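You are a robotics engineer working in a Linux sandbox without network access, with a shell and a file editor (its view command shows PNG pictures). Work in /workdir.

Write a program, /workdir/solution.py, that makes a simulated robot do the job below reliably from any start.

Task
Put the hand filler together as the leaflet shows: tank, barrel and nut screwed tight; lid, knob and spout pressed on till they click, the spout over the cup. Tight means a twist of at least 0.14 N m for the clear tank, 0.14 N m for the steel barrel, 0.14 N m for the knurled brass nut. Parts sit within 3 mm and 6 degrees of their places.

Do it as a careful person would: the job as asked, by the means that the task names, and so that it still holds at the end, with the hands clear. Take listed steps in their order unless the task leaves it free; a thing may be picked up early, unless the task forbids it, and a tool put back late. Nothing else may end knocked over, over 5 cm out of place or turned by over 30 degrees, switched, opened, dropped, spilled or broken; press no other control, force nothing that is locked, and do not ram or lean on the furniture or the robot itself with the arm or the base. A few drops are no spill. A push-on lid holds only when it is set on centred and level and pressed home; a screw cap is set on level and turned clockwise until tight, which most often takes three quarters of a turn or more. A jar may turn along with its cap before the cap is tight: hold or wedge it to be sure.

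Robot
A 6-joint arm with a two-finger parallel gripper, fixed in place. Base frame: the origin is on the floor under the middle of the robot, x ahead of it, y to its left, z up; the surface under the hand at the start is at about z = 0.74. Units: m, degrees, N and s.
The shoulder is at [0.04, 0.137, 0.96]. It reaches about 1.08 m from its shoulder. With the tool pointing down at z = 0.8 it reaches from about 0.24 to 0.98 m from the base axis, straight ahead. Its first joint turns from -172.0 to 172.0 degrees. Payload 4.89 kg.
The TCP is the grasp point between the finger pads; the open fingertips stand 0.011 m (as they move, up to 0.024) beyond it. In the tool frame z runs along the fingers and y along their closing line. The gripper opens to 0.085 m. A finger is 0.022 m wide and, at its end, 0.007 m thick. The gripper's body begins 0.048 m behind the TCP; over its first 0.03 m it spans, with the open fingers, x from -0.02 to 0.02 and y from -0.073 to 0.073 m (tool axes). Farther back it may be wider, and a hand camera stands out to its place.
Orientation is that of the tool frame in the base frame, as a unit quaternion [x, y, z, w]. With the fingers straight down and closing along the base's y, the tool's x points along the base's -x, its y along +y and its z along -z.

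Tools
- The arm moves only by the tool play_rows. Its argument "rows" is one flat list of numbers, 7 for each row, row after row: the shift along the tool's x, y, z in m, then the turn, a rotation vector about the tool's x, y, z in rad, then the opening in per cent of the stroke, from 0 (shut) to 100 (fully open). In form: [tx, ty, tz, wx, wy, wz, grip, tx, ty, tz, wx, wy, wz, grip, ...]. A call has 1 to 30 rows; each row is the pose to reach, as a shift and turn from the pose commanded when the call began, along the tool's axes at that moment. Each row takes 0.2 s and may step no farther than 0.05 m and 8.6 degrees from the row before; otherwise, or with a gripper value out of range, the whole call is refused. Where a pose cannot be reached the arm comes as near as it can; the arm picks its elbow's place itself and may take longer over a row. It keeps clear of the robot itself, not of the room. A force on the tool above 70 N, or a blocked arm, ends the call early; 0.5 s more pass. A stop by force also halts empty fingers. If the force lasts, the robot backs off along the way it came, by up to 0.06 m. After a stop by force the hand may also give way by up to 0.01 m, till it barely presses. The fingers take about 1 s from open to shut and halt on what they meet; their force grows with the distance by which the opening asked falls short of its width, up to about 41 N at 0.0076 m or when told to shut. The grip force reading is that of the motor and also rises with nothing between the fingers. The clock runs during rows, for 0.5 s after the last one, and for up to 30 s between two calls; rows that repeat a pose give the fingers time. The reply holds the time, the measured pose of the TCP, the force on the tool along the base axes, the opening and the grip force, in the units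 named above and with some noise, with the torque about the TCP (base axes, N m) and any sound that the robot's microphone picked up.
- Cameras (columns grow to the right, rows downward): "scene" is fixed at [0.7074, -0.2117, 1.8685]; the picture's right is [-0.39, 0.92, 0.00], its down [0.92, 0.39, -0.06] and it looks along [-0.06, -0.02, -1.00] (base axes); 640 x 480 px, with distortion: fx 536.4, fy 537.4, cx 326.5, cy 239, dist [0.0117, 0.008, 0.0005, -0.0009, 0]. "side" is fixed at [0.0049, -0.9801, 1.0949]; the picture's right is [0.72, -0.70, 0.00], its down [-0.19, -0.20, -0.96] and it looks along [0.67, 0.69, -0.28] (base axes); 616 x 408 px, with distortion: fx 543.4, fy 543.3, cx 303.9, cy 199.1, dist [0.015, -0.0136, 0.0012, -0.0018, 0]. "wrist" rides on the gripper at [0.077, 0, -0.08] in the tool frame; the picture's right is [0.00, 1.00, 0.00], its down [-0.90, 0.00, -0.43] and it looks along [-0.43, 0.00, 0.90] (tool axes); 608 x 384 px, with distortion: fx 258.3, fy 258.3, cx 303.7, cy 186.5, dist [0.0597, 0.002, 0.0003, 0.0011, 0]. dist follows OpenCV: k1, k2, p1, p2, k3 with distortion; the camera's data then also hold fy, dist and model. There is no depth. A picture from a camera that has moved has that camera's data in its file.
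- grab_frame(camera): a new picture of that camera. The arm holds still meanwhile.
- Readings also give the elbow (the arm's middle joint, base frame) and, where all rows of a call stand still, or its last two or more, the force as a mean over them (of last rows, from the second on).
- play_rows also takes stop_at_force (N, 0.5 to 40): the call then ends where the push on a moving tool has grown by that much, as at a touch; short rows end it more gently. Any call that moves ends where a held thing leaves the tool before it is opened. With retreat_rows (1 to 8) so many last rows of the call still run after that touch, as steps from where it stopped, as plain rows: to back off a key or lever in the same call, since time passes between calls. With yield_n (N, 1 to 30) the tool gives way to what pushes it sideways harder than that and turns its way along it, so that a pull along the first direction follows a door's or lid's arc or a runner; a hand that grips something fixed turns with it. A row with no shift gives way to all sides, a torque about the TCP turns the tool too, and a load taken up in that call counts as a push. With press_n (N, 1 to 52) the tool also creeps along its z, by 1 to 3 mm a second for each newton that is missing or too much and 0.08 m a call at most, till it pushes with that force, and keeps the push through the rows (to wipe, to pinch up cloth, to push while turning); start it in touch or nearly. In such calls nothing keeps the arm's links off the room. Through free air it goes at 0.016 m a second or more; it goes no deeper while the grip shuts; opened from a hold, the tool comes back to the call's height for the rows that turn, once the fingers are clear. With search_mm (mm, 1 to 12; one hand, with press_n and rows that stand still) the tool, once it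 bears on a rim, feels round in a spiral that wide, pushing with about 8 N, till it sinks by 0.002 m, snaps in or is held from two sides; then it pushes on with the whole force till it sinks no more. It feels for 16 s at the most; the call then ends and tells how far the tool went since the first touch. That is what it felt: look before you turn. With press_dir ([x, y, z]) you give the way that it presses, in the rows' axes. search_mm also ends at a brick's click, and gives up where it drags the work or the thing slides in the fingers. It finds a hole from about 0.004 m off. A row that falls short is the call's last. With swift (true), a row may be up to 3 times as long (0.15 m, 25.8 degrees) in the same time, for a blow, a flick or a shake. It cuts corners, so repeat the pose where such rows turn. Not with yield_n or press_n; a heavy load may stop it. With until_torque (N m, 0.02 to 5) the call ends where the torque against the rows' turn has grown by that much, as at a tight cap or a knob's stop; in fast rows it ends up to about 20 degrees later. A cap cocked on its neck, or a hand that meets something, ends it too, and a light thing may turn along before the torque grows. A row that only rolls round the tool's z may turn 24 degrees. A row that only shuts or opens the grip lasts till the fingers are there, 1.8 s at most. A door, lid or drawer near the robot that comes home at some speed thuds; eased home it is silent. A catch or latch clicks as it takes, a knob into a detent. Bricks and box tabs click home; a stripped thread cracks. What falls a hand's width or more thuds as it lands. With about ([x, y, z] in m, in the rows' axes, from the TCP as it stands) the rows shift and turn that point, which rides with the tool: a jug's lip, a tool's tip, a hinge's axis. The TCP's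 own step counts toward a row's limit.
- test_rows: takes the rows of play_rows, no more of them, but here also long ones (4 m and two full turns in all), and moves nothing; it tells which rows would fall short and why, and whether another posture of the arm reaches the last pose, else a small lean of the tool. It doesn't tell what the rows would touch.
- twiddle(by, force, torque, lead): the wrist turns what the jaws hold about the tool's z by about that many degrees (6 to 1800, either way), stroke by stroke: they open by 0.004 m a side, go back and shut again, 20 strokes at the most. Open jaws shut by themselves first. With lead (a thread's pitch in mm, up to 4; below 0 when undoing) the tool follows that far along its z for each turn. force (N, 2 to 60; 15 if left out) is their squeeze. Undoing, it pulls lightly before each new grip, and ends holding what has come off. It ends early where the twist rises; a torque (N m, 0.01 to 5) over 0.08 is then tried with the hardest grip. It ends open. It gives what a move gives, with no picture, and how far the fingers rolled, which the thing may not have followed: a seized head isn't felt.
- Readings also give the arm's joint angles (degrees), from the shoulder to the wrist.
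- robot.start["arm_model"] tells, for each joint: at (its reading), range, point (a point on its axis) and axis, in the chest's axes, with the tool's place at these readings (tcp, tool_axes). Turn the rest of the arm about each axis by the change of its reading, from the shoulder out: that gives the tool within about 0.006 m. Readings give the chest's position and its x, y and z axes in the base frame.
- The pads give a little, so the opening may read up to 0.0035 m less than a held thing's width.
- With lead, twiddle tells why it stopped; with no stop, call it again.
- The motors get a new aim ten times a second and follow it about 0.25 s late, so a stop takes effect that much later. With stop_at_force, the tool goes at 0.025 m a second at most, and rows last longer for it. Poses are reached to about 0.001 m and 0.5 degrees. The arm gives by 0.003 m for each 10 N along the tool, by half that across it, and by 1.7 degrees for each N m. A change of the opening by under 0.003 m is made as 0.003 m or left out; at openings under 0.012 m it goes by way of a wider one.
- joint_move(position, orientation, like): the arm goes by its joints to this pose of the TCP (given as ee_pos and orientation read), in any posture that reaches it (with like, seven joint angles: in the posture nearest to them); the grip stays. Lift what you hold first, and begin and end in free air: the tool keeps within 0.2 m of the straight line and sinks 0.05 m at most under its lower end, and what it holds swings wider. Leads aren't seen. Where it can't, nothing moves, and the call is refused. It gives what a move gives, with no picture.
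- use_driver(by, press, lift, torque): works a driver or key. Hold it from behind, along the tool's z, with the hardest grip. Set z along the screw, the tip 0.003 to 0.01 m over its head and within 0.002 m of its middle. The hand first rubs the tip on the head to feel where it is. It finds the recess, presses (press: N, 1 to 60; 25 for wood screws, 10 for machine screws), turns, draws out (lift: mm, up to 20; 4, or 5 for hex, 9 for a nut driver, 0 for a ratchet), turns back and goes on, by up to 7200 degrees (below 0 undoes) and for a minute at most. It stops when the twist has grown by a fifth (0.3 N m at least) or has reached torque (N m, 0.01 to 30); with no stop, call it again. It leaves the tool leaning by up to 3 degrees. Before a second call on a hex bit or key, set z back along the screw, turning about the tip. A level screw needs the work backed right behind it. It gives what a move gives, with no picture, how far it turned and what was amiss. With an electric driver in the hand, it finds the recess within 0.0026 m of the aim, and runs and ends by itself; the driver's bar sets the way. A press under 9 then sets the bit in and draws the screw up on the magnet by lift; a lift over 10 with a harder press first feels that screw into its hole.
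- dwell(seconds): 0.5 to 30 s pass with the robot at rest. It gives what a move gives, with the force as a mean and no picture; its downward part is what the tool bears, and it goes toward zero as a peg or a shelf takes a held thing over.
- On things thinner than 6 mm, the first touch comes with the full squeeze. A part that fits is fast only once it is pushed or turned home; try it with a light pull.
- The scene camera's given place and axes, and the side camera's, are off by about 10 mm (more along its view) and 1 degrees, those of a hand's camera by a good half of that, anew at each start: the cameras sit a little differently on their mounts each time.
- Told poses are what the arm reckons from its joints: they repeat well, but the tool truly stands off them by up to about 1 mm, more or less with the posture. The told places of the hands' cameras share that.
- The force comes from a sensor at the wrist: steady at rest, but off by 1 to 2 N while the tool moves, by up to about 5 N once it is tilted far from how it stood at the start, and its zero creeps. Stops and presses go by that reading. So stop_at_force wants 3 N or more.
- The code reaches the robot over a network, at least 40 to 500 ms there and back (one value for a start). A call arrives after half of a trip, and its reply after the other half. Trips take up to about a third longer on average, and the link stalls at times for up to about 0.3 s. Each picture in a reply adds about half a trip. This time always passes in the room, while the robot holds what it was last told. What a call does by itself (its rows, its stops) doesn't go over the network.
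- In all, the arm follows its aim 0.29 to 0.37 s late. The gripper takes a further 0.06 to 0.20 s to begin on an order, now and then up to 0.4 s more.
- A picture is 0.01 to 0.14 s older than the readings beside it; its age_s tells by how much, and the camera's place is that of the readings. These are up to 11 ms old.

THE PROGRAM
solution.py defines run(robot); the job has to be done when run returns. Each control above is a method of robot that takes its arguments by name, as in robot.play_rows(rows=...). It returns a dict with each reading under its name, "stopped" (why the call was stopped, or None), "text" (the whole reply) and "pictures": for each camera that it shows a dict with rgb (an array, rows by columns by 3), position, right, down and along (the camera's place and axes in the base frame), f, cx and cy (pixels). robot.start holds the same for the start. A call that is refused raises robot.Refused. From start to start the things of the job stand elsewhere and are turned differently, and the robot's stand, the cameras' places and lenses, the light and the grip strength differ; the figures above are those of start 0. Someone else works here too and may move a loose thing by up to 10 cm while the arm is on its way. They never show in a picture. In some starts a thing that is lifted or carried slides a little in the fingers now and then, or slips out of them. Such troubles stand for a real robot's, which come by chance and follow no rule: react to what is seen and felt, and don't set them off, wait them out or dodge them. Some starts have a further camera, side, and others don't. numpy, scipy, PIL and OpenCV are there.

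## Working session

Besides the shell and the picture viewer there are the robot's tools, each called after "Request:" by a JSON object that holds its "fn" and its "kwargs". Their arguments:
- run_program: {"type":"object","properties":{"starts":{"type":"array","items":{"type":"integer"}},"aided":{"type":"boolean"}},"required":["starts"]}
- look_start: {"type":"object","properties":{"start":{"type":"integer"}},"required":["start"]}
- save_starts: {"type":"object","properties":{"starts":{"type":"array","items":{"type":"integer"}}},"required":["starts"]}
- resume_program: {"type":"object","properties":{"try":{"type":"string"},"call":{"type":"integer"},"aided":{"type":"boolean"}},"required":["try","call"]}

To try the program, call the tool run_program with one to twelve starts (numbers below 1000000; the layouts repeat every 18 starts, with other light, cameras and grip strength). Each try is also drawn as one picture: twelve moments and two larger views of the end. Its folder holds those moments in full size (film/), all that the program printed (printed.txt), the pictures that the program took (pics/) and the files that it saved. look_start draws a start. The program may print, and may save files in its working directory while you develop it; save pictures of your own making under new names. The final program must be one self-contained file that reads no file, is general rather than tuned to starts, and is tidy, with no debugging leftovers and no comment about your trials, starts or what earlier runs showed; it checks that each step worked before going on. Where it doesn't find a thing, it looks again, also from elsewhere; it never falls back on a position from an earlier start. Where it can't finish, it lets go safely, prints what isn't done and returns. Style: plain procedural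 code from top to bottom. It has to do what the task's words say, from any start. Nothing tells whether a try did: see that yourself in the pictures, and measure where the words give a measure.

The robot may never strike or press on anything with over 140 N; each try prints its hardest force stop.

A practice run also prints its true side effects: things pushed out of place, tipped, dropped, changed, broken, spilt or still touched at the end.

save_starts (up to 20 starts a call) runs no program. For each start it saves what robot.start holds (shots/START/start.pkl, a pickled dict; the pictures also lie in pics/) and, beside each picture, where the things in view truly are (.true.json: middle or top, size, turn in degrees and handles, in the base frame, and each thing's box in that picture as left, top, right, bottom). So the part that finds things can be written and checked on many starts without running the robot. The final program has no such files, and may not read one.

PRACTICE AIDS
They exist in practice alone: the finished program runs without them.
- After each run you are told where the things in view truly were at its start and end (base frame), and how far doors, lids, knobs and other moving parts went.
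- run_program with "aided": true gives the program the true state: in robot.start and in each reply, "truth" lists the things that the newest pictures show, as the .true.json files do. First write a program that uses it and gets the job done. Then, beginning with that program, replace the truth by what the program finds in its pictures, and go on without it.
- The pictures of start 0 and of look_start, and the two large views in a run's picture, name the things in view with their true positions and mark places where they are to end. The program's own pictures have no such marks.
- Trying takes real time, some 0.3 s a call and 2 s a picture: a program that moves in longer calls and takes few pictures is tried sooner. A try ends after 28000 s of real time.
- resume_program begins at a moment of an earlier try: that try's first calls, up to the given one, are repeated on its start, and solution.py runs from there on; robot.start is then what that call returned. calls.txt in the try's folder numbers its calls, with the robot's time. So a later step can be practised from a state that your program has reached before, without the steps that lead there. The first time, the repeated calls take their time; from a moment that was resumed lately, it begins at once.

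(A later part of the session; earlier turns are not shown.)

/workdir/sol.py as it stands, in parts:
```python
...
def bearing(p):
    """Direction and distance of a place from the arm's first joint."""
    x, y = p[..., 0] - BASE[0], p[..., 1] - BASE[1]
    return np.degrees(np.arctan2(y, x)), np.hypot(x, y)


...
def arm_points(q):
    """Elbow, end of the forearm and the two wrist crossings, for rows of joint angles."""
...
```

```bash
cd /workdir && python - <<'E'
from dev.off import *
import re,collections
D=pk('runs/021_start10/reach.pkl')
c=collections.Counter(re.sub(r'[-\d.,\[\]]+','',t)[:90] for q,T,t in D); print(c.most_common(12))
for q,T,t in D:
    if 'every row' in t: continue
    a=arm_points(q[None])[0]; rz=lambda p:'(%.2f %.2f)'%(bearing(p)[1],p[2])
    print(np.degrees(q).round(0).astype(int),'fore',rz(a[1]),'w1',rz(a[2]),'w2',rz(a[3]),'tcp',rz(T[:3,3]),re.sub('would fall short: ','',t)[:75])
E
```

```text
[('every row is in reach', 799), ('would fall short: row    (row : joint  at its end ( is at the shoulder); short by  m and  ', 17), ('would fall short: row     (row : joint  at its end ( is at the shoulder); short by  m and ', 15), ('would fall short: row      (row : joint  at its end ( is at the shoulder); short by  m and', 15), ('would fall short: row   (row : joint  at its end ( is at the shoulder); short by  m and  d', 15), ('would fall short: row  (row : joint  at its end ( is at the shoulder); short by  m and  de', 13), ("would fall short: row  (row : the arm would meet the robot's body; short by  m and  degree", 8), ('would fall short: row       (row : joint  at its end ( is at the shoulder); short by  m an', 6), ("would fall short: row    (row : the arm would meet the robot's body; short by  m and  degr", 4), ("would fall short: row   (row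 : the arm would meet the robot's body; short by  m and  degre", 3), ("would fall short: row     (row : the arm would meet the robot's body; short by  m and  deg", 2), ('would fall short: row        (row : joint  at its end ( is at the shoulder); short by  m a', 2)]
[-90  44  99 174 102 118] fore (0.53 0.95) w1 (0.55 0.95) w2 (0.63 1.00) tcp (0.75 0.80) row 18, 19, 20 (row 18: joint 6 at its end (1 is at the shoulder); short by
[  35   19  138  143  116 -166] fore (0.29 1.00) w1 (0.32 1.00) w2 (0.41 0.98) tcp (0.34 0.77) row 18, 19, 20 (row 18: joint 6 at its end (1 is at the shoulder); short by
[-58  48 146 239 116  65] fore (0.22 0.86) w1 (0.26 0.86) w2 (0.32 0.94) tcp (0.45 0.78) row 20 (row 20: the arm would meet the robot's body; short by 0.004 m and 1
[-70  34 151 224  86 149] fore (0.21 0.92) w1 (0.25 0.92) w2 (0.31 0.98) tcp (0.46 0.80) row 17, 18, 19, 20 (row 17: joint 6 at its end (1 is at the shoulder); shor
[  65   22  121  108   99 -159] fore (0.39 1.04) w1 (0.42 1.04) w2 (0.49 0.98) tcp (0.35 0.79) row 16, 17, 18, 19, 20 (row 16: joint 6 at its end (1 is at the shoulder); 
[  45   51   73  113   58 -152] fore (0.65 1.00) w1 (0.67 1.00) w2 (0.76 0.99) tcp (0.76 0.78) row 19, 20 (row 19: joint 6 at its end (1 is at the shoulder); short by 0.0
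[-83  17 127 128  62 108] fore (0.35 1.05) w1 (0.38 1.05) w2 (0.47 1.02) tcp (0.46 0.81) row 19, 20 (row 19: joint 6 at its end (1 is at the shoulder); short by 0.0
[-100   62   54  134   76  102] fore (0.73 0.99) w1 (0.74 0.99) w2 (0.83 1.02) tcp (0.92 0.79) row 19, 20 (row 19: joint 6 at its end (1 is at the shoulder); short by 0.0
[-124   22  102   77   47  -24] fore (0.49 1.14) w1 (0.50 1.14) w2 (0.57 1.06) tcp (0.52 0.94) row 18, 19, 20 (row 18: the arm would meet the robot's body; short by 0.034
[-71  36 114 170  82 121] fore (0.44 0.96) w1 (0.46 0.96) w2 (0.55 1.00) tcp (0.64 0.77) row 19, 20 (row 19: joint 6 at its end (1 is at the shoulder); short by 0.0
[-50 -16 145 102  33 122] fore (0.19 1.12) w1 (0.23 1.12) w2 (0.31 1.08) tcp (0.40 0.96) row 20 (row 20: the arm would meet the robot's body; short by 0.001 m and 7
[  56   58  131  251   90 -130] fore (0.30 0.80) w1 (0.33 0.80) w2 (0.37 0.89) tcp (0.58 0.77) row 20 (row 20: joint 6 at its end (1 is at the shoulder); short by 0.007 m
[-114   28  155  208   76   48] fore (0.18 0.94) w1 (0.22 0.94) w2 (0.30 0.98) tcp (0.41 0.77) row 19, 20 (row 19: the arm would meet the robot's body; short by 0.02 m an
[-83  13 132 129  93 157] fore (0.32 1.05) w1 (0.35 1.05) w2 (0.44 1.02) tcp (0.37 0.79) row 16, 17, 18, 19, 20 (row 16: joint 6 at its end (1 is at the shoulder); 
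[-43  44  86 133  86 163] fore (0.60 1.01) w1 (0.61 1.01) w2 (0.71 1.02) tcp (0.72 0.77) row 18, 19, 20 (row 18: joint 6 at its end (1 is at the shoulder); short by
[  74   44   88  146   93 -151] fore (0.58 1.00) w1 (0.60 1.00) w2 (0.69 1.03) tcp (0.75 0.79) row 17, 18, 19, 20 (row 17: joint 6 at its end (1 is at the shoulder); shor
[-119   12  143  138   76  -58] fore (0.26 1.02) w1 (0.29 1.02) w2 (0.38 1.00) tcp (0.34 0.77) row 19, 20 (row 19: the arm would meet the robot's body; short by 0.023 m a
[-58  12 122 116  59 160] fore (0.37 1.10) w1 (0.40 1.10) w2 (0.49 1.08) tcp (0.48 0.88) row 17, 18, 19, 20 (row 17: joint 6 at its end (1 is at the shoulder); shor
[-72  36 106 108  52 152] fore (0.49 0.99) w1 (0.51 0.99) w2 (0.59 0.93) tcp (0.54 0.78) row 16, 17, 18, 19, 20 (row 16: joint 6 at its end (1 is at the shoulder); 
[ 31  58 152 262 119  76] fore (0.17 0.85) w1 (0.21 0.85) w2 (0.26 0.93) tcp (0.40 0.80) row 20 (row 20: the arm would meet the robot's body; short by 0.02 m and 4.
[-112   26  127  150   70   87] fore (0.37 0.99) w1 (0.39 0.99) w2 (0.49 0.99) tcp (0.51 0.76) row 19, 20 (row 19: joint 6 at its end (1 is at the shoulder); short by 0.0
[  45   78   19  123   66 -159] fore (0.81 1.00) w1 (0.82 1.00) w2 (0.90 1.04) tcp (1.02 0.84) row 18 (row 18: joint 3 at its end (1 is at the shoulder); short by 0.041 m
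[-63  34 138 189 135 151] fore (0.29 0.93) w1 (0.32 0.93) w2 (0.41 0.96) tcp (0.44 0.79) row 17, 18, 19, 20 (row 17: joint 6 at its end (1 is at the shoulder); shor
[-73  38  97 143 100 138] fore (0.54 1.01) w1 (0.56 1.01) w2 (0.65 1.03) tcp (0.67 0.79) row 17, 18, 19, 20 (row 17: joint 6 at its end (1 is at the shoulder); shor
[-133   25  151  169   48   14] fore (0.21 0.95) w1 (0.25 0.95) w2 (0.33 0.94) tcp (0.41 0.76) row 17, 18, 19, 20 (row 17: the arm would meet the robot's body; short by 0
[  74   33  138  208   90 -164] fore (0.30 0.93) w1 (0.32 0.93) w2 (0.40 0.99) tcp (0.54 0.80) row 16, 17, 18, 19, 20 (row 16: joint 6 at its end (1 is at the shoulder); 
[-75  61 147 264  95 -56] fore (0.19 0.82) w1 (0.23 0.82) w2 (0.28 0.90) tcp (0.46 0.77) row 17, 18, 19, 20 (row 17: the arm would meet the robot's body; short by 0
[-122   27  142  111   54 -109] fore (0.27 0.96) w1 (0.30 0.96) w2 (0.35 0.87) tcp (0.32 0.77) row 18, 19, 20 (row 18: the arm would meet the robot's body; short by 0.006
[-74  31 126 150  49 127] fore (0.37 0.96) w1 (0.39 0.96) w2 (0.49 0.95) tcp (0.53 0.77) row 18, 19, 20 (row 18: joint 6 at its end (1 is at the shoulder); short by
[-67  20 133 153  91 148] fore (0.32 1.01) w1 (0.35 1.01) w2 (0.44 1.01) tcp (0.44 0.77) row 17, 18, 19, 20 (row 17: joint 6 at its end (1 is at the shoulder); shor
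[-73  28 118 112 109 143] fore (0.42 1.01) w1 (0.44 1.01) w2 (0.52 0.95) tcp (0.38 0.76) row 18, 19, 20 (row 18: joint 6 at its end (1 is at the shoulder); short by
[  80   26  107   85  135 -143] fore (0.48 1.07) w1 (0.49 1.07) w2 (0.56 1.00) tcp (0.41 0.88) row 16, 17, 18, 19, 20 (row 16: joint 6 at its end (1 is at the shoulder); 
[-106   52   77   69   63  108] fore (0.64 0.97) w1 (0.65 0.97) w2 (0.70 0.88) tcp (0.56 0.78) row 16, 17, 18, 19, 20 (row 16: joint 6 at its end (1 is at the shoulder); 
[-110   14  156  176   65  121] fore (0.17 0.99) w1 (0.22 0.99) w2 (0.30 1.00) tcp (0.38 0.78) row 16, 17, 18, 19, 20 (row 16: joint 6 at its end (1 is at the shoulder); 
[-71  38 108 123 132 150] fore (0.48 0.97) w1 (0.50 0.97) w2 (0.59 0.93) tcp (0.50 0.77) row 17, 18, 19, 20 (row 17: joint 6 at its end (1 is at the shoulder); shor
[-106   -1  150  147   49  150] fore (0.19 1.05) w1 (0.24 1.05) w2 (0.32 1.04) tcp (0.41 0.86) row 15, 16, 17, 18, 19, 20 (row 15: joint 6 at its end (1 is at the shoulde
[-39  36 107  84 116 164] fore (0.49 0.99) w1 (0.50 0.99) w2 (0.55 0.90) tcp (0.35 0.79) row 20 (row 20: joint 6 at its end (1 is at the shoulder); short by 0.003 m
[-70  39  94  86  96 132] fore (0.55 1.03) w1 (0.57 1.03) w2 (0.64 0.95) tcp (0.46 0.79) row 19, 20 (row 19: joint 6 at its end (1 is at the shoulder); short by 0.0
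[  49   55   74  109  137 -136] fore (0.65 0.96) w1 (0.67 0.96) w2 (0.76 0.92) tcp (0.69 0.77) row 19, 20 (row 19: joint 6 at its end (1 is at the shoulder); short by 0.0
[-120   26  112  129   38 -119] fore (0.45 1.05) w1 (0.47 1.05) w2 (0.56 1.03) tcp (0.62 0.89) row 19, 20 (row 19: the arm would meet the robot's body; short by 0.046 m a
[-102   34  106  103   68  121] fore (0.49 1.02) w1 (0.51 1.02) w2 (0.59 0.96) tcp (0.49 0.78) row 16, 17, 18, 19, 20 (row 16: joint 6 at its end (1 is at the shoulder); 
[-95  26  85  51 101 129] fore (0.55 1.20) w1 (0.57 1.20) w2 (0.62 1.11) tcp (0.41 1.00) row 17, 18, 19, 20 (row 17: joint 6 at its end (1 is at the shoulder); shor
[  47   14   94   96   77 -166] fore (0.47 1.25) w1 (0.49 1.25) w2 (0.59 1.23) tcp (0.55 1.00) row 18, 19, 20 (row 18: joint 6 at its end (1 is at the shoulder); short by
[-102   31  114  141   61   77] fore (0.44 1.00) w1 (0.46 1.00) w2 (0.56 0.99) tcp (0.58 0.78) row 20 (row 20: joint 6 at its end (1 is at the shoulder); short by 0.012 m
[-87  44  98  92  44 109] fore (0.53 0.96) w1 (0.55 0.96) w2 (0.61 0.88) tcp (0.56 0.77) row 17, 18, 19, 20 (row 17: joint 6 at its end (1 is at the shoulder); shor
[-44   8 127 123 109 146] fore (0.34 1.11) w1 (0.36 1.11) w2 (0.45 1.08) tcp (0.39 0.86) row 20 (row 20: joint 6 at its end (1 is at the shoulder); short by 0.004 m
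[-63   4 152 160  85 154] fore (0.19 1.02) w1 (0.23 1.02) w2 (0.32 1.03) tcp (0.34 0.79) row 17, 18, 19, 20 (row 17: joint 6 at its end (1 is at the shoulder); shor
[-39  57  65 123 120 163] fore (0.69 0.98) w1 (0.70 0.98) w2 (0.80 0.98) tcp (0.79 0.77) row 18, 19, 20 (row 18: joint 6 at its end (1 is at the shoulder); short by
[-110   34  113  149   73  143] fore (0.45 0.99) w1 (0.47 0.99) w2 (0.57 0.99) tcp (0.60 0.76) row 15, 16, 17, 18, 19, 20 (row 15: joint 6 at its end (1 is at the shoulde
[  72   16  151  187   94 -137] fore (0.20 0.99) w1 (0.24 0.99) w2 (0.33 1.02) tcp (0.40 0.80) row 18, 19, 20 (row 18: joint 6 at its end (1 is at the shoulder); short by
[-114    1  133  135   53  -16] fore (0.29 1.11) w1 (0.32 1.11) w2 (0.41 1.12) tcp (0.48 0.92) row 20 (row 20: the arm would meet the robot's body; short by 0.033 m and 5
[  81   44  109  141  147 -168] fore (0.47 0.91) w1 (0.49 0.91) w2 (0.59 0.89) tcp (0.55 0.77) row 15, 16, 17, 18, 19, 20 (row 15: joint 6 at its end (1 is at the shoulde
[-98  30  91  99  71  97] fore (0.55 1.12) w1 (0.57 1.12) w2 (0.66 1.09) tcp (0.60 0.87) row 19, 20 (row 19: joint 6 at its end (1 is at the shoulder); short by 0.0
[-75  46 117 201 128 143] fore (0.42 0.88) w1 (0.44 0.88) w2 (0.52 0.95) tcp (0.62 0.80) row 16, 17, 18, 19, 20 (row 16: joint 6 at its end (1 is at the shoulder); 
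[ -84   59  148  255  130 -141] fore (0.18 0.83) w1 (0.23 0.83) w2 (0.29 0.90) tcp (0.39 0.78) row 16, 17, 18, 19, 20 (row 16: the arm would meet the robot's body; short 
[ 88  38  77  95 118 -97] fore (0.62 1.14) w1 (0.63 1.14) w2 (0.72 1.10) tcp (0.64 0.90) row 19, 20 (row 19: joint 6 at its end (1 is at the shoulder); short by 0.0
[-82  63  14  78  88 121] fore (0.76 1.24) w1 (0.77 1.24) w2 (0.87 1.24) tcp (0.87 0.99) row 18, 19, 20 (row 18: joint 6 at its end (1 is at the shoulder); short by
[-108    7  150  204   47   -2] fore (0.21 1.02) w1 (0.25 1.02) w2 (0.31 1.09) tcp (0.50 0.97) row 20 (row 20: the arm would meet the robot's body; short by 0.012 m and 2
[-71  32 101 119  83 147] fore (0.51 1.05) w1 (0.53 1.05) w2 (0.62 1.03) tcp (0.58 0.80) row 17, 18, 19, 20 (row 17: joint 6 at its end (1 is at the shoulder); shor
[-71   9 143 146  43 156] fore (0.25 1.03) w1 (0.28 1.03) w2 (0.37 1.02) tcp (0.45 0.86) row 16, 17, 18, 19, 20 (row 16: joint 6 at its end (1 is at the shoulder); 
[-74  51  79 191 117 112] fore (0.63 0.98) w1 (0.64 0.98) w2 (0.69 1.06) tcp (0.87 0.96) row 19, 20 (row 19: joint 6 at its end (1 is at the shoulder); short by 0.0
[  63   43   79  130   69 -116] fore (0.62 1.06) w1 (0.63 1.06) w2 (0.73 1.07) tcp (0.78 0.85) row 20 (row 20: joint 6 at its end (1 is at the shoulder); short by 0.011 m
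[-49  25 135 136 129 165] fore (0.31 0.98) w1 (0.34 0.98) w2 (0.42 0.94) tcp (0.32 0.77) row 18, 19, 20 (row 18: joint 6 at its end (1 is at the shoulder); short by
[  89   41  114  182  130 -163] fore (0.45 0.93) w1 (0.47 0.93) w2 (0.55 0.98) tcp (0.62 0.81) row 15, 16, 17, 18, 19, 20 (row 15: joint 6 at its end (1 is at the shoulde
[  70   47   78  114   84 -162] fore (0.63 1.02) w1 (0.64 1.02) w2 (0.74 1.00) tcp (0.70 0.77) row 16, 17, 18, 19, 20 (row 16: joint 6 at its end (1 is at the shoulder); 
[-82  24  98  95 118 125] fore (0.51 1.14) w1 (0.52 1.14) w2 (0.61 1.10) tcp (0.50 0.91) row 18, 19, 20 (row 18: joint 6 at its end (1 is at the shoulder); short by
[ 50 -22 132 106  89  61] fore (0.21 1.22) w1 (0.25 1.22) w2 (0.34 1.22) tcp (0.32 0.98) row 18, 19, 20 (row 18: the arm would meet the robot's body; short by 0.013
[-44  19 148 183 146 140] fore (0.23 0.98) w1 (0.26 0.98) w2 (0.35 1.01) tcp (0.37 0.87) row 19, 20 (row 19: joint 6 at its end (1 is at the shoulder); short by 0.0
[-109   19  132  137   79   75] fore (0.33 1.02) w1 (0.36 1.02) w2 (0.45 1.00) tcp (0.41 0.77) row 20 (row 20: joint 6 at its end (1 is at the shoulder); short by 0.011 m
[-48  35 114 113  48 167] fore (0.44 0.97) w1 (0.46 0.97) w2 (0.54 0.91) tcp (0.51 0.77) row 16, 17, 18, 19, 20 (row 16: joint 6 at its end (1 is at the shoulder); 
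[-74  30 129 105  58 151] fore (0.35 0.96) w1 (0.38 0.96) w2 (0.43 0.88) tcp (0.36 0.76) row 16, 17, 18, 19, 20 (row 16: joint 6 at its end (1 is at the shoulder); 
[-41  15 108 107  67 142] fore (0.44 1.15) w1 (0.46 1.15) w2 (0.55 1.13) tcp (0.52 0.91) row 20 (row 20: joint 6 at its end (1 is at the shoulder); short by 0.002 m
[-53  27 109 120  85 161] fore (0.46 1.06) w1 (0.48 1.06) w2 (0.58 1.03) tcp (0.52 0.80) row 17, 18, 19, 20 (row 17: joint 6 at its end (1 is at the shoulder); shor
[-95  56 132 249 104 118] fore (0.29 0.81) w1 (0.32 0.81) w2 (0.37 0.90) tcp (0.55 0.78) row 17, 18, 19, 20 (row 17: joint 6 at its end (1 is at the shoulder); shor
[ 29   8 150 163 149  59] fore (0.21 1.02) w1 (0.25 1.02) w2 (0.34 1.03) tcp (0.33 0.90) row 20 (row 20: the arm would meet the robot's body; short by 0.016 m and 4
[  32  -19  150  148  123 -162] fore (0.16 1.10) w1 (0.21 1.10) w2 (0.29 1.13) tcp (0.31 0.94) row 19, 20 (row 19: joint 6 at its end (1 is at the shoulder); short by 0.0
[-98  45  87  79  90 161] fore (0.59 1.00) w1 (0.61 1.00) w2 (0.67 0.92) tcp (0.48 0.78) row 14, 15, 16, 17, 18, 19, 20 (row 14: joint 6 at its end (1 is at the sho
[-94  58 108 231  91 149] fore (0.45 0.80) w1 (0.47 0.80) w2 (0.52 0.89) tcp (0.73 0.79) row 15, 16, 17, 18, 19, 20 (row 15: joint 6 at its end (1 is at the shoulde
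[-126  -29  152  129   53   16] fore (0.12 1.12) w1 (0.18 1.12) w2 (0.26 1.12) tcp (0.37 0.93) row 18, 19, 20 (row 18: the arm would meet the robot's body; short by 0.012
[-109   -5  135  160   71 -145] fore (0.27 1.13) w1 (0.30 1.13) w2 (0.38 1.18) tcp (0.51 0.98) row 20 (row 20: the arm would meet the robot's body; short by 0.015 m and 2
[  59   30  114  161   69 -144] fore (0.44 1.01) w1 (0.46 1.01) w2 (0.56 1.04) tcp (0.64 0.82) row 18, 19, 20 (row 18: joint 6 at its end (1 is at the shoulder); short by
[-75  42  91 135  89 109] fore (0.57 1.00) w1 (0.58 1.00) w2 (0.68 1.00) tcp (0.69 0.76) row 20 (row 20: joint 6 at its end (1 is at the shoulder); short by 0.01 m 
[-64 -24 137 108  86 137] fore (0.19 1.20) w1 (0.23 1.20) w2 (0.32 1.19) tcp (0.31 0.95) row 18, 19, 20 (row 18: joint 6 at its end (1 is at the shoulder); short by
[  61   25  140  160  134 -147] fore (0.28 0.97) w1 (0.31 0.97) w2 (0.40 0.96) tcp (0.37 0.79) row 18, 19, 20 (row 18: joint 6 at its end (1 is at the shoulder); short by
[  84   41  120  186  130 -108] fore (0.40 0.91) w1 (0.43 0.91) w2 (0.51 0.95) tcp (0.57 0.78) row 20 (row 20: joint 6 at its end (1 is at the shoulder); short by 0.01 m 
[  65   42  100   81   97 -164] fore (0.53 0.97) w1 (0.54 0.97) w2 (0.59 0.88) tcp (0.38 0.76) row 16, 17, 18, 19, 20 (row 16: joint 6 at its end (1 is at the shoulder); 
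[-95  17 112 129  93 105] fore (0.43 1.12) w1 (0.45 1.12) w2 (0.55 1.12) tcp (0.54 0.87) row 19, 20 (row 19: joint 6 at its end (1 is at the shoulder); short by 0.0
[-111   -9  126  114   66  151] fore (0.28 1.20) w1 (0.31 1.20) w2 (0.40 1.20) tcp (0.43 0.98) row 14, 15, 16, 17, 18, 19, 20 (row 14: joint 6 at its end (1 is at the sho
[-50  22 127 166  46 140] fore (0.36 1.02) w1 (0.38 1.02) w2 (0.47 1.05) tcp (0.59 0.88) row 20 (row 20: joint 6 at its end (1 is at the shoulder); short by 0.002 m
[-96  24 122 138  93 110] fore (0.39 1.02) w1 (0.42 1.02) w2 (0.51 1.01) tcp (0.47 0.77) row 18, 19, 20 (row 18: joint 6 at its end (1 is at the shoulder); short by
[  40   23  135  133  133 -155] fore (0.31 0.99) w1 (0.34 0.99) w2 (0.42 0.95) tcp (0.33 0.79) row 18, 19, 20 (row 18: joint 6 at its end (1 is at the shoulder); short by
[-40  49  77  80  79 168] fore (0.64 1.01) w1 (0.65 1.01) w2 (0.72 0.94) tcp (0.57 0.78) row 17, 18, 19, 20 (row 17: joint 6 at its end (1 is at the shoulder); shor
[ 34  44  90 150 153  33] fore (0.58 0.99) w1 (0.59 0.99) w2 (0.69 1.02) tcp (0.71 0.91) row 20 (row 20: the arm would meet the robot's body; short by 0.02 m and 3.
[  61   34   91  102  128 -123] fore (0.56 1.09) w1 (0.57 1.09) w2 (0.66 1.05) tcp (0.58 0.87) row 19, 20 (row 19: joint 6 at its end (1 is at the shoulder); short by 0.0
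[-78  71  46 142 121 155] fore (0.75 0.92) w1 (0.76 0.92) w2 (0.85 0.96) tcp (0.93 0.78) row 16, 17, 18, 19, 20 (row 16: joint 6 at its end (1 is at the shoulder); 
[  58   35   73   67  105 -138] fore (0.62 1.18) w1 (0.63 1.18) w2 (0.71 1.12) tcp (0.54 0.94) row 18, 19, 20 (row 18: joint 6 at its end (1 is at the shoulder); short by
[  42   38  105  205   81 -140] fore (0.50 0.98) w1 (0.51 0.98) w2 (0.56 1.07) tcp (0.77 0.96) row 20 (row 20: joint 6 at its end (1 is at the shoulder); short by 0.006 m
[-109    6  143  134   87  135] fore (0.25 1.05) w1 (0.28 1.05) w2 (0.37 1.02) tcp (0.32 0.79) row 15, 16, 17, 18, 19, 20 (row 15: joint 6 at its end (1 is at the shoulde
[-99 -15 130 115  90 125] fore (0.24 1.20) w1 (0.28 1.20) w2 (0.37 1.21) tcp (0.37 0.96) row 17, 18, 19, 20 (row 17: joint 6 at its end (1 is at the shoulder); shor
[-56  45  81  88 107 144] fore (0.62 1.03) w1 (0.63 1.03) w2 (0.71 0.97) tcp (0.56 0.79) row 19, 20 (row 19: joint 6 at its end (1 is at the shoulder); short by 0.0
[-85  19 132 147  64  99] fore (0.33 1.02) w1 (0.35 1.02) w2 (0.45 1.01) tcp (0.48 0.80) row 20 (row 20: joint 6 at its end (1 is at the shoulder); short by 0.006 m
```

```bash
cd /workdir && wc -l src/*.py && cat bld.sh && cat src/a_geometry.py src/b_things.py
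```

```text
  247 src/a_geometry.py
   78 src/b_things.py
  186 src/c_vision.py
  193 src/d_finding.py
  255 src/e_planning.py
  106 src/f_motion.py
  408 src/g_job.py
 1473 total
#!/bin/sh
# ./bld.sh        -> sol.py (plain) and solution.py (with dev hooks);  ./bld.sh final -> plain solution.py
cd /workdir; cat src/[a-z]_*.py > sol.py
if [ "$1" = final ]; then cp sol.py solution.py; else cat sol.py dev/hooks.py > solution.py; fi
"""Puts the hand filler together, part by part, in the order of its leaflet.

Every thing is found by fitting its outline to pictures of the wrist camera. Every grasp and path is
checked against those fitted shapes, and every step by the fingers' gap, the force, sound or a new look.
Shapes are written down in millimetres; everything else is in metres, and poses are 4 x 4 matrices.
"""
import cv2
import numpy as np
from scipy import ndimage
from scipy.spatial.transform import Rotation

MM = 0.001
TABLE = 0.74
UP = np.array([0.0, 0.0, 1.0])


# ---------------------------------------------------------------- poses

def unit(v):
    return v / np.maximum(np.linalg.norm(v, axis=-1, keepdims=True), 1e-12)


def pose(p=(0, 0, 0), R=np.eye(3)):
    T = np.eye(4)
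    T[:3, :3], T[:3, 3] = R, p
    return T


def nudge(d):
    """The pose of a shift d[:3] and a rotation vector d[3:]."""
    return pose(d[:3], cv2.Rodrigues(np.array(d[3:6], float))[0])


def spin(degrees, axis=2):
    return nudge(np.eye(6)[3 + axis] * np.radians(degrees))


def put(T, X):
    return X @ np.swapaxes(T[..., :3, :3], -1, -2) + (T[:3, 3] if T.ndim == 2 else T[..., None, :3, 3])


def inv(T):
    return pose(-T[:3, :3].T @ T[:3, 3], T[:3, :3].T)


def shifted(T, d):
    T = T.copy()
    T[..., :3, 3] += d
    return T


def angle(a, b):
    return np.degrees(np.arccos(np.clip((unit(a) * unit(b)).sum(-1), -1, 1)))


def bearing(p):
    """Direction and distance of a place from the arm's first joint."""
    x, y = p[..., 0] - BASE[0], p[..., 1] - BASE[1]
    return np.degrees(np.arctan2(y, x)), np.hypot(x, y)


def place_at(azimuth, reach, z=TABLE):
    a = np.radians(azimuth)
    return np.array([BASE[0] + reach * np.cos(a), BASE[1] + reach * np.sin(a), z])


def lattice(half, step):
    """Offsets on a grid that reaches half[k] to either side along each axis."""
    axes = [np.arange(-round(h / step), round(h / step) + 1) * step for h in half]
    return np.stack(np.meshgrid(*axes, indexing='ij'), -1).reshape(-1, 3)


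# ---------------------------------------------------------------- the arm

BASE = np.array([0.06, 0.0, 0.96])
UPPER, FORE, SIDE, WRIST, HAND = 0.425, 0.392, 0.134, 0.0998, 0.2421
LOW, HIGH = np.radians([[-168, -93, 10, -62, 14, -168], [168, 110, 156, 268, 166, 168]])
DOWN = spin(180, 1)
CAMERA = pose((0.077, 0, -0.08)) @ spin(-25.5, 1) @ spin(90)


def arm_points(q):
    """Elbow, end of the forearm and the two wrist crossings, for rows of joint angles."""
    pitch = q[:, 1] + q[:, 2] - q[:, 3]
    zero = 0 * pitch
    elbow = UPPER * np.c_[np.sin(q[:, 1]), zero, np.cos(q[:, 1])]
    fore = elbow + FORE * np.c_[np.sin(q[:, 1] + q[:, 2]), zero, np.cos(q[:, 1] + q[:, 2])]
    first = fore + [0, SIDE, 0]
    second = first + WRIST * np.c_[np.cos(pitch), zero, -np.sin(pitch)]
    swing = Rotation.from_euler('z', q[:, :1]).as_matrix()
    return BASE + np.stack([elbow, fore, first, second], 1) @ swing.transpose(0, 2, 1)


def forward(q):
    hand = np.c_[q[:, 1] + q[:, 2] - q[:, 3], np.pi / 2 - q[:, 4], -q[:, 5]]
    T = np.tile(np.eye(4), (len(q), 1, 1))
    T[:, :3, :3] = (Rotation.from_euler('z', q[:, :1]) * Rotation.from_euler('YXZ', hand)).as_matrix() @ DOWN[:3, :3]
    T[:, :3, 3] = arm_points(q)[:, 3] + HAND * T[:, :3, 2]
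    return T


def inverse(T):
    """Joint angles for tool poses, and whether each lies within the joints' ranges."""
    T = T.reshape(-1, 4, 4)
    W = T[:, :3, 3] - HAND * T[:, :3, 2] - BASE
    rho = np.maximum(np.hypot(W[:, 0], W[:, 1]), SIDE + 1e-6)
    q1 = np.arctan2(W[:, 1], W[:, 0]) - np.arcsin(SIDE / rho)
    M = Rotation.from_euler('z', -q1[:, None]).as_matrix() @ T[:, :3, :3] @ DOWN[:3, :3]
    pitch = np.arctan2(M[:, 0, 2], M[:, 2, 2])
    x, z = np.sqrt(rho ** 2 - SIDE ** 2) - WRIST * np.cos(pitch), W[:, 2] + WRIST * np.sin(pitch)
    q3 = np.arccos(np.clip((x * x + z * z - UPPER ** 2 - FORE ** 2) / (2 * UPPER * FORE), -1, 1))
    q2 = np.arctan2(x, z) - np.arctan2(FORE * np.sin(q3), UPPER + FORE * np.cos(q3))
    q5, q6 = np.pi / 2 + np.arcsin(np.clip(M[:, 1, 2], -1, 1)), -np.arctan2(M[:, 1, 0], M[:, 1, 1])
    q = np.c_[q1, q2, q3, q2 + q3 - pitch, q5, q6]
    return q, np.all((q > LOW) & (q < HIGH), axis=1)


def tip_reach(gap):
    """How far the fingertips stand beyond the TCP at this opening."""
    return np.sqrt(0.0575 ** 2 - (gap / 2 - 0.0055) ** 2) - 0.033


def facing(yaw, pitch=0, roll=0):
    """The tool pointing down, with its camera toward the robot at yaw 0 and straight down at pitch 25.5."""
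    return spin(yaw) @ spin(pitch, 1) @ spin(roll, 0) @ DOWN


def hand_balls(gap):
    """Fingers, linkage, palm and camera as balls (x, y, z, radius) in the tool frame."""
    y, z = gap / 2 / MM, tip_reach(gap) / MM
    finger = [(x, y + 3.6, z - s, 3.6) for x in (-7.4, -2.5, 2.5, 7.4) for s in (3.6, 8.5, 14, 20, 27, 34)]
    finger += [(x, y + t, z - 0.7, 0.7) for x in (-10.3, 0, 10.3) for t in (0.7, 6.3)]
    finger += [(x, y + t, z - s, r) for x in (-6, 6) for t, s, r in ((7, 20, 6.5), (8.5, 29, 8), (11, 38, 10), (14, 48, 13))]
    lean = np.radians(33) - np.arcsin((y - 5.5) / 57.5)
    knuckle = np.array([30.6 + 32 * np.cos(lean), -83.5 + 32 * np.sin(lean)])
    finger += [(x, *(k * np.array([y + 25, z - 51]) + (1 - k) * knuckle), 11) for x in (-6, 6) for k in (0, 0.33, 0.67, 1)]
    finger += [(x, *(k * np.array([y + 10, z - 48]) + (1 - k) * np.array([15, -78])), 11) for x in (-10, 10) for k in (0.2, 0.6)]
    finger += [(0, 38, -85, 22)]
    body = [(0, 0, -103, 42), (0, 0, -135, 46), (0, 0, -175, 48), (0, 0, -210, 50), (-38, 0, -112, 26),
            (54, 0, -106, 16), (82, 0, -91, 26)]
    return np.array(finger + [(x, -y, z, r) for x, y, z, r in finger] + body) * MM


# ---------------------------------------------------------------- solids

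def lathe(profile, rings=None, at=np.eye(4), bore=0):
    """A turned solid: its (radius, height) corners, and those of them that show as circles."""
    profile = np.array(profile, float) * MM
    rings = profile[profile[:, 0] > 0] if rings is None else np.array(rings, float).reshape(-1, 2) * MM
    points, ways = [np.zeros((0, 3))], [np.zeros((0, 3))]
    for k, (r, z) in enumerate(rings):
        a = np.linspace(0, 2 * np.pi, int(np.clip(r * 2 * np.pi / 0.0015, 24, 72)), endpoint=False) + k
        points.append(np.c_[r * np.cos(a), r * np.sin(a), 0 * a + z])
        ways.append(np.c_[-np.sin(a), np.cos(a), 0 * a])
    walls = [(max(r0, r1), z0, z1) for (r0, z0), (r1, z1) in zip(profile, profile[1:]) if z1 - z0 > 0.9 * MM]
    levels = np.vstack([np.linspace(a, b, int(abs(b[1] - a[1]) / 0.015) + 2) for a, b in zip(profile, profile[1:])])
    skin = [(r * np.cos(a), r * np.sin(a), z) for r, z in levels for a in np.arange(12) * np.pi / 6]
    return dict(T=at, profile=profile, walls=walls, bore=bore * MM, points=np.vstack(points), ways=np.vstack(ways),
                skin=np.unique(skin, axis=0))


def tube(start, axis, length, r):
    return lathe([(0, 0), (r, 0), (r, length), (0, length)], [], pose(np.array(start) * MM) @ axis)


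def block(x0, x1, y0, y1, z0, z1, step=3, at=np.eye(4)):
    """A box with sample points, step apart, on its upper and upright edges."""
    low, high = np.array([[x0, y0, z0], [x1, y1, z1]]) * MM
    half = (high - low) / 2
    points, ways = [], []
    for k in range(3):
        t = np.linspace(-1, 1, int(2 * half[k] / MM / step) + 2)[1:-1]
        for a, b in ((-1, -1), (-1, 1), (1, -1), (1, 1)):
            edge = np.roll(np.c_[t, 0 * t + a, 0 * t + b], k, axis=1)
            edge = edge[edge[:, 2] > -1]
            points.append(edge * half)
            ways.append(0 * edge + np.eye(3)[k])
    return dict(T=at @ pose((low + high) / 2), half=half, points=np.vstack(points), ways=np.vstack(ways),
                skin=lattice((1, 1, 1), 1) * half)


def standing(body, T):
    """The solids of a body that stands at T."""
    return [dict(solid, T=T @ solid['T']) for solid in body]


def skin(solids):
    return np.vstack([put(solid['T'], solid['skin']) for solid in solids])


def beyond(*excess):
    """Signed distance from a box, given by how much a point exceeds its half sizes."""
    return np.sqrt(sum(np.maximum(e, 0) ** 2 for e in excess)) + np.minimum(np.maximum.reduce(excess), 0)


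def distance(solid, X):
    x, y, z = np.moveaxis(put(inv(solid['T']), X), -1, 0)
    if 'half' in solid:
        return beyond(*(np.abs(c) - h for c, h in zip((x, y, z), solid['half'])))
    rho = np.hypot(x, y)
    inside = solid['bore'] - rho if solid['bore'] else -1.0
    return np.minimum.reduce([beyond(np.maximum(rho - r, inside), np.maximum(z0 - z, z - z1))
                              for r, z0, z1 in solid['walls']])


def hidden(solid, X, eye):
    """Which of the points X the solid hides from the eye."""
    T = inv(solid['T'])
    a = put(T, X)
    d = unit(put(T, eye) - a)
    if 'half' in solid:
        d, h = np.where(np.abs(d) < 1e-9, 1e-9, d), solid['half'] - 1e-4
        t0, t1 = (-h - a) / d, (h - a) / d
        return np.maximum(np.minimum(t0, t1).max(1), 0) < np.maximum(t0, t1).min(1)
    (r0, z0), (r1, z1) = solid['profile'][:-1].T, solid['profile'][1:].T
    dz = np.where(np.abs(z1 - z0) < 1e-6, 1e-6, z1 - z0)
    u, v = r0 + (r1 - r0) / dz * (a[:, 2:] - z0), (r1 - r0) / dz * d[:, 2:]
    A = d[:, :1] ** 2 + d[:, 1:2] ** 2 - v * v + 1e-12
    B = a[:, :1] * d[:, :1] + a[:, 1:2] * d[:, 1:2] - u * v
    square = B * B - A * (a[:, :1] ** 2 + a[:, 1:2] ** 2 - u * u)
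    t = (-B + np.sqrt(np.maximum(square, 0)) * np.array([-1, 1])[:, None, None]) / A
    s = (a[:, 2:] + t * d[:, 2:] - z0) / dz
    return ((square > 0) & (t > 0.8 * MM) & (s >= 0) & (s <= 1)).any((0, 2))


def outline(body, eye):
    """Points and directions of the edges of a body that can be seen from the eye."""
    points, ways = [], []
    for solid in body:
        X, D = [solid['points']], [solid['ways']]
        e = put(inv(solid['T']), eye)
        corners = solid.get('profile', [])
        for (r0, z0), (r1, z1) in zip(corners, corners[1:]):
            c = (r0 + (r1 - r0) / (z1 - z0) * (e[2] - z0)) / (np.hypot(e[0], e[1]) + 1e-9) if z1 - z0 > 2 * MM else 1
            if abs(c) < 0.97:
                t = np.linspace(0, 1, int((z1 - z0) / 0.0015) + 3)[1:-1, None]
                for a in np.arctan2(e[1], e[0]) + np.arccos(c) * np.array([-1, 1]):
                    u, v = np.array([[r0 * np.cos(a), r0 * np.sin(a), z0], [r1 * np.cos(a), r1 * np.sin(a), z1]])
                    X.append(u + t * (v - u))
                    D.append(0 * t + unit(v - u))
        points.append(put(solid['T'], np.vstack(X)))
        ways.append(np.vstack(D) @ solid['T'][:3, :3].T)
    X, D = np.vstack(points), np.vstack(ways)
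    for solid in body:
        seen = ~hidden(solid, X, eye)
        X, D = X[seen], D[seen]
    return X, D


# ---------------------------------------------------------------- the things of the job

def boss(x, y, z, r, height, hole=0):
    corners = [(r, 0), (r, height), (hole, height), (hole, 0)]
    return lathe(corners, corners[:3 if hole else 2], pose(np.array([x, y, z]) * MM))


def circle(x, y, z, r):
    return lathe([(r, -1), (r, 0)], [(r, 0)], pose(np.array([x, y, z]) * MM))


def holder(x, y, half, top, hole):
    return [block(x - half, x + half, y - half, y + half, 6, top), circle(x, y, top, hole)]


TRAY = [block(-130, 130, -140, 140, 0, 6, 999), block(-130, -126, -140, 140, 0, 10, 8), block(126, 130, -140, 140, 0, 10, 8),
        block(-130, 130, -140, -136, 0, 10, 8), block(-130, 130, 136, 140, 0, 10, 8)]
LEAN = spin(-28, 0)
SHADE = block(-216, 216, -3, 2, 0, 310, 999, LEAN)  # the leaflet with a margin, as it hides the table
PISTON_HOLDER = np.array([0, 85, 8]) * MM

FIXTURES = {
    'foot': [block(-110, 110, -70, 70, 0, 11), block(-100, 100, 3, 53, 11, 42), boss(-72, 28, 42, 13, 10, 5.4),
             boss(0, 28, 42, 10.2, 10, 5.4), boss(72, 28, 42, 9.3, 10, 5.5), circle(72, -34, 11, 17.8)],
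    'parts board': TRAY + [boss(-65, 70, 6, 13.7, 7)] + holder(70, -85, 17, 18, 5.5),
    'fittings board': (TRAY + [boss(-80, 85, 6, 11, 7), boss(80, 85, 6, 9.5, 7)] + holder(0, 85, 18, 30, 9.8)
                       + holder(-80, 0, 17, 18, 9) + holder(-80, -85, 17, 18, 5.5)),
    'leaflet': [block(-210, 210, 0, 2, 1, 298, 6, LEAN), block(-210, 210, -1, 0, 0, 1, 6)],
}


def part(body, seat, mouth, holds, tint, shade, fit='set', round_=True, either_end=False):
    """seat: its bottom in the foot's frame; mouth: the height of its bottom where it first meets its seat;
    holds: the (radius, from, to) bands that the fingers may take; tint and shade: its colour and brightness."""
    outer = skin(body)
    height = outer[:, 2].max()
    return dict(body=body, seat=np.array(seat) * MM, mouth=mouth * MM, holds=np.array(holds) * MM, tint=np.array(tint),
                shade=shade, fit=fit, round=round_, either_end=either_end, skin=outer, height=height,
                middle=UP * height / 2, radius=np.hypot(outer[:, 0], outer[:, 1]).max())


VALVE = [lathe([(0, 0), (4.1, 0), (5.1, 1.2), (5.1, 8.7), (7.5, 8.7), (7.5, 18.7), (2.7, 18.7), (2.7, 15), (0, 15)],
               [(4.1, 0), (7.5, 8.7), (7.5, 18.7), (2.7, 18.7)])]
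BARREL = [lathe([(0, 10), (11.5, 10), (13, 0), (16.5, 0), (16.5, 16), (15.5, 16), (15.5, 67), (12.9, 67), (12.7, 77),
                 (9.7, 77), (9.7, 14), (0, 14)], [(13, 0), (16.5, 0), (16.3, 16), (15.3, 67), (12.5, 77), (9.7, 77)])]
TANK = [lathe([(0, 20), (14, 20), (15, 0), (18.7, 0), (18.7, 12), (26, 24), (26, 85), (23.2, 85), (23.2, 25), (0, 25)],
              [(18.7, 0), (18.7, 12), (26, 40), (26, 55), (26, 70), (26, 85), (23.2, 85)], bore=23.2)]
SPRING = [lathe([(0, 0), (8.3, 0), (8.3, 30), (0, 30)], [(8.3, 0), (8.3, 30)])]
STRAINER = [lathe([(0, 0), (22.5, 0), (22.5, 4.4), (19.5, 4.4), (19.5, 2), (5.8, 2), (5.8, 59.5), (0, 59.5)],
                  [(22.5, 0), (22.5, 4.4), (19.5, 4.4), (5.8, 2), (5.6, 59.5)])]
PISTON = [lathe([(0, 0), (9, 0), (9, 12), (5.9, 12), (5.9, 80.5), (4.7, 82), (0, 82)], [(9, 0), (9, 12), (5.9, 80.5), (4.7, 82)])]
LID = [lathe([(0, 7), (26.3, 7), (26.3, 0), (29.1, 0), (29, 12.4), (7.9, 12.6), (7.9, 25.4), (0, 25.4)],
             [(26.3, 0), (29.1, 0), (29, 12.4), (7.9, 12.6), (7.9, 25.4)])]
NUT = [lathe([(6.1, 10), (13.5, 10), (13.5, 0), (18.9, 0), (18.5, 16), (6.1, 16), (6.1, 10)],
             [(6.1, 10), (13.5, 0), (18.9, 0), (18.45, 16), (6.1, 16)])]
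RING = [lathe([(6.2, 0), (12, 0), (12, 12), (6.2, 12), (6.2, 0)], [(6.2, 0), (12, 0), (12, 12), (6.2, 12)])]
KNOB = [lathe([(0, 12), (6.5, 12), (6.5, 0), (16.7, 0), (16.6, 21.7), (0, 21.7)], [(6.5, 0), (16.7, 0), (16.6, 21.7)])]
CUP = [lathe([(0, 0), (16.7, 0), (18.4, 18), (20.1, 36), (17.7, 36), (14.7, 4), (0, 4)], [(16.7, 0), (20.1, 36), (17.7, 36), (14.7, 4)])]
SPOUT = [lathe([(0, 20), (11, 20), (11, 0), (15, 0), (15, 45), (0, 45)], [(11, 0), (15, 0), (15, 45)]),
         tube((0, -15, 36), spin(90, 0), 44, 2.7), tube((0, -62, 22), np.eye(4), 11, 2.6)]

PARTS = {
    'blue valve': part(VALVE, (72, 28, 43), 52, [(7.5, 9, 18.5)], (-1.15, -0.25), (0.25, 1.1)),
    'yellow valve': part(VALVE, (-72, 28, 43), 52, [(7.5, 9, 18.5)], (0.95, 0.22), (0.4, 1.3)),
    'barrel': part(BARREL, (0, 28, 42), 52, [(15.5, 17, 66)], (0.035, 0.035), (0.8, 2), 'screw'),
    'tank': part(TANK, (-72, 28, 42), 62, [(26, 25, 85)], (-0.02, 0.025), (0.85, 1.5), 'screw'),
    'spring': part(SPRING, (0, 28, 56), 119, [(8.3, 1, 29)], (0.8, 0.07), (0.25, 0.9), 'sink', either_end=True),
    'strainer': part(STRAINER, (-72, 28, 66), 127, [(6, 8, 59)], (-0.17, 0.55), (0.2, 0.9)),
    'piston': part(PISTON, (0, 28, 86), 119, [(5.9, 20, 80)], (-0.02, 0.03), (0.3, 2)),
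    'lid': part(LID, (-72, 28, 120), 127, [(7.9, 14, 25), (29.1, 0.5, 12)], (0.01, 0.02), (0.15, 0.52), 'press'),
    'nut': part(NUT, (0, 28, 109), 168, [(18.8, 0.5, 15.5)], (1.12, 0.18), (0.3, 1.4), 'screw'),
    'ring': part(RING, (0, 28, 125), 168, [(12, 0.5, 11.5)], (1.15, -0.47), (0.2, 0.9), either_end=True),
    'knob': part(KNOB, (0, 28, 156), 168, [(16.7, 0.5, 21)], (0.01, 0.02), (0.15, 0.52), 'press'),
    'cup': part(CUP, (72, -34, 7), 11, [(20, 29, 36)], (1.6, -0.2), (0.15, 1.0)),
    'spout': part(SPOUT, (72, 28, 42), 62, [(15, 1, 44)], (0.05, 0.025), (1.0, 2), 'press', round_=False),
}
```

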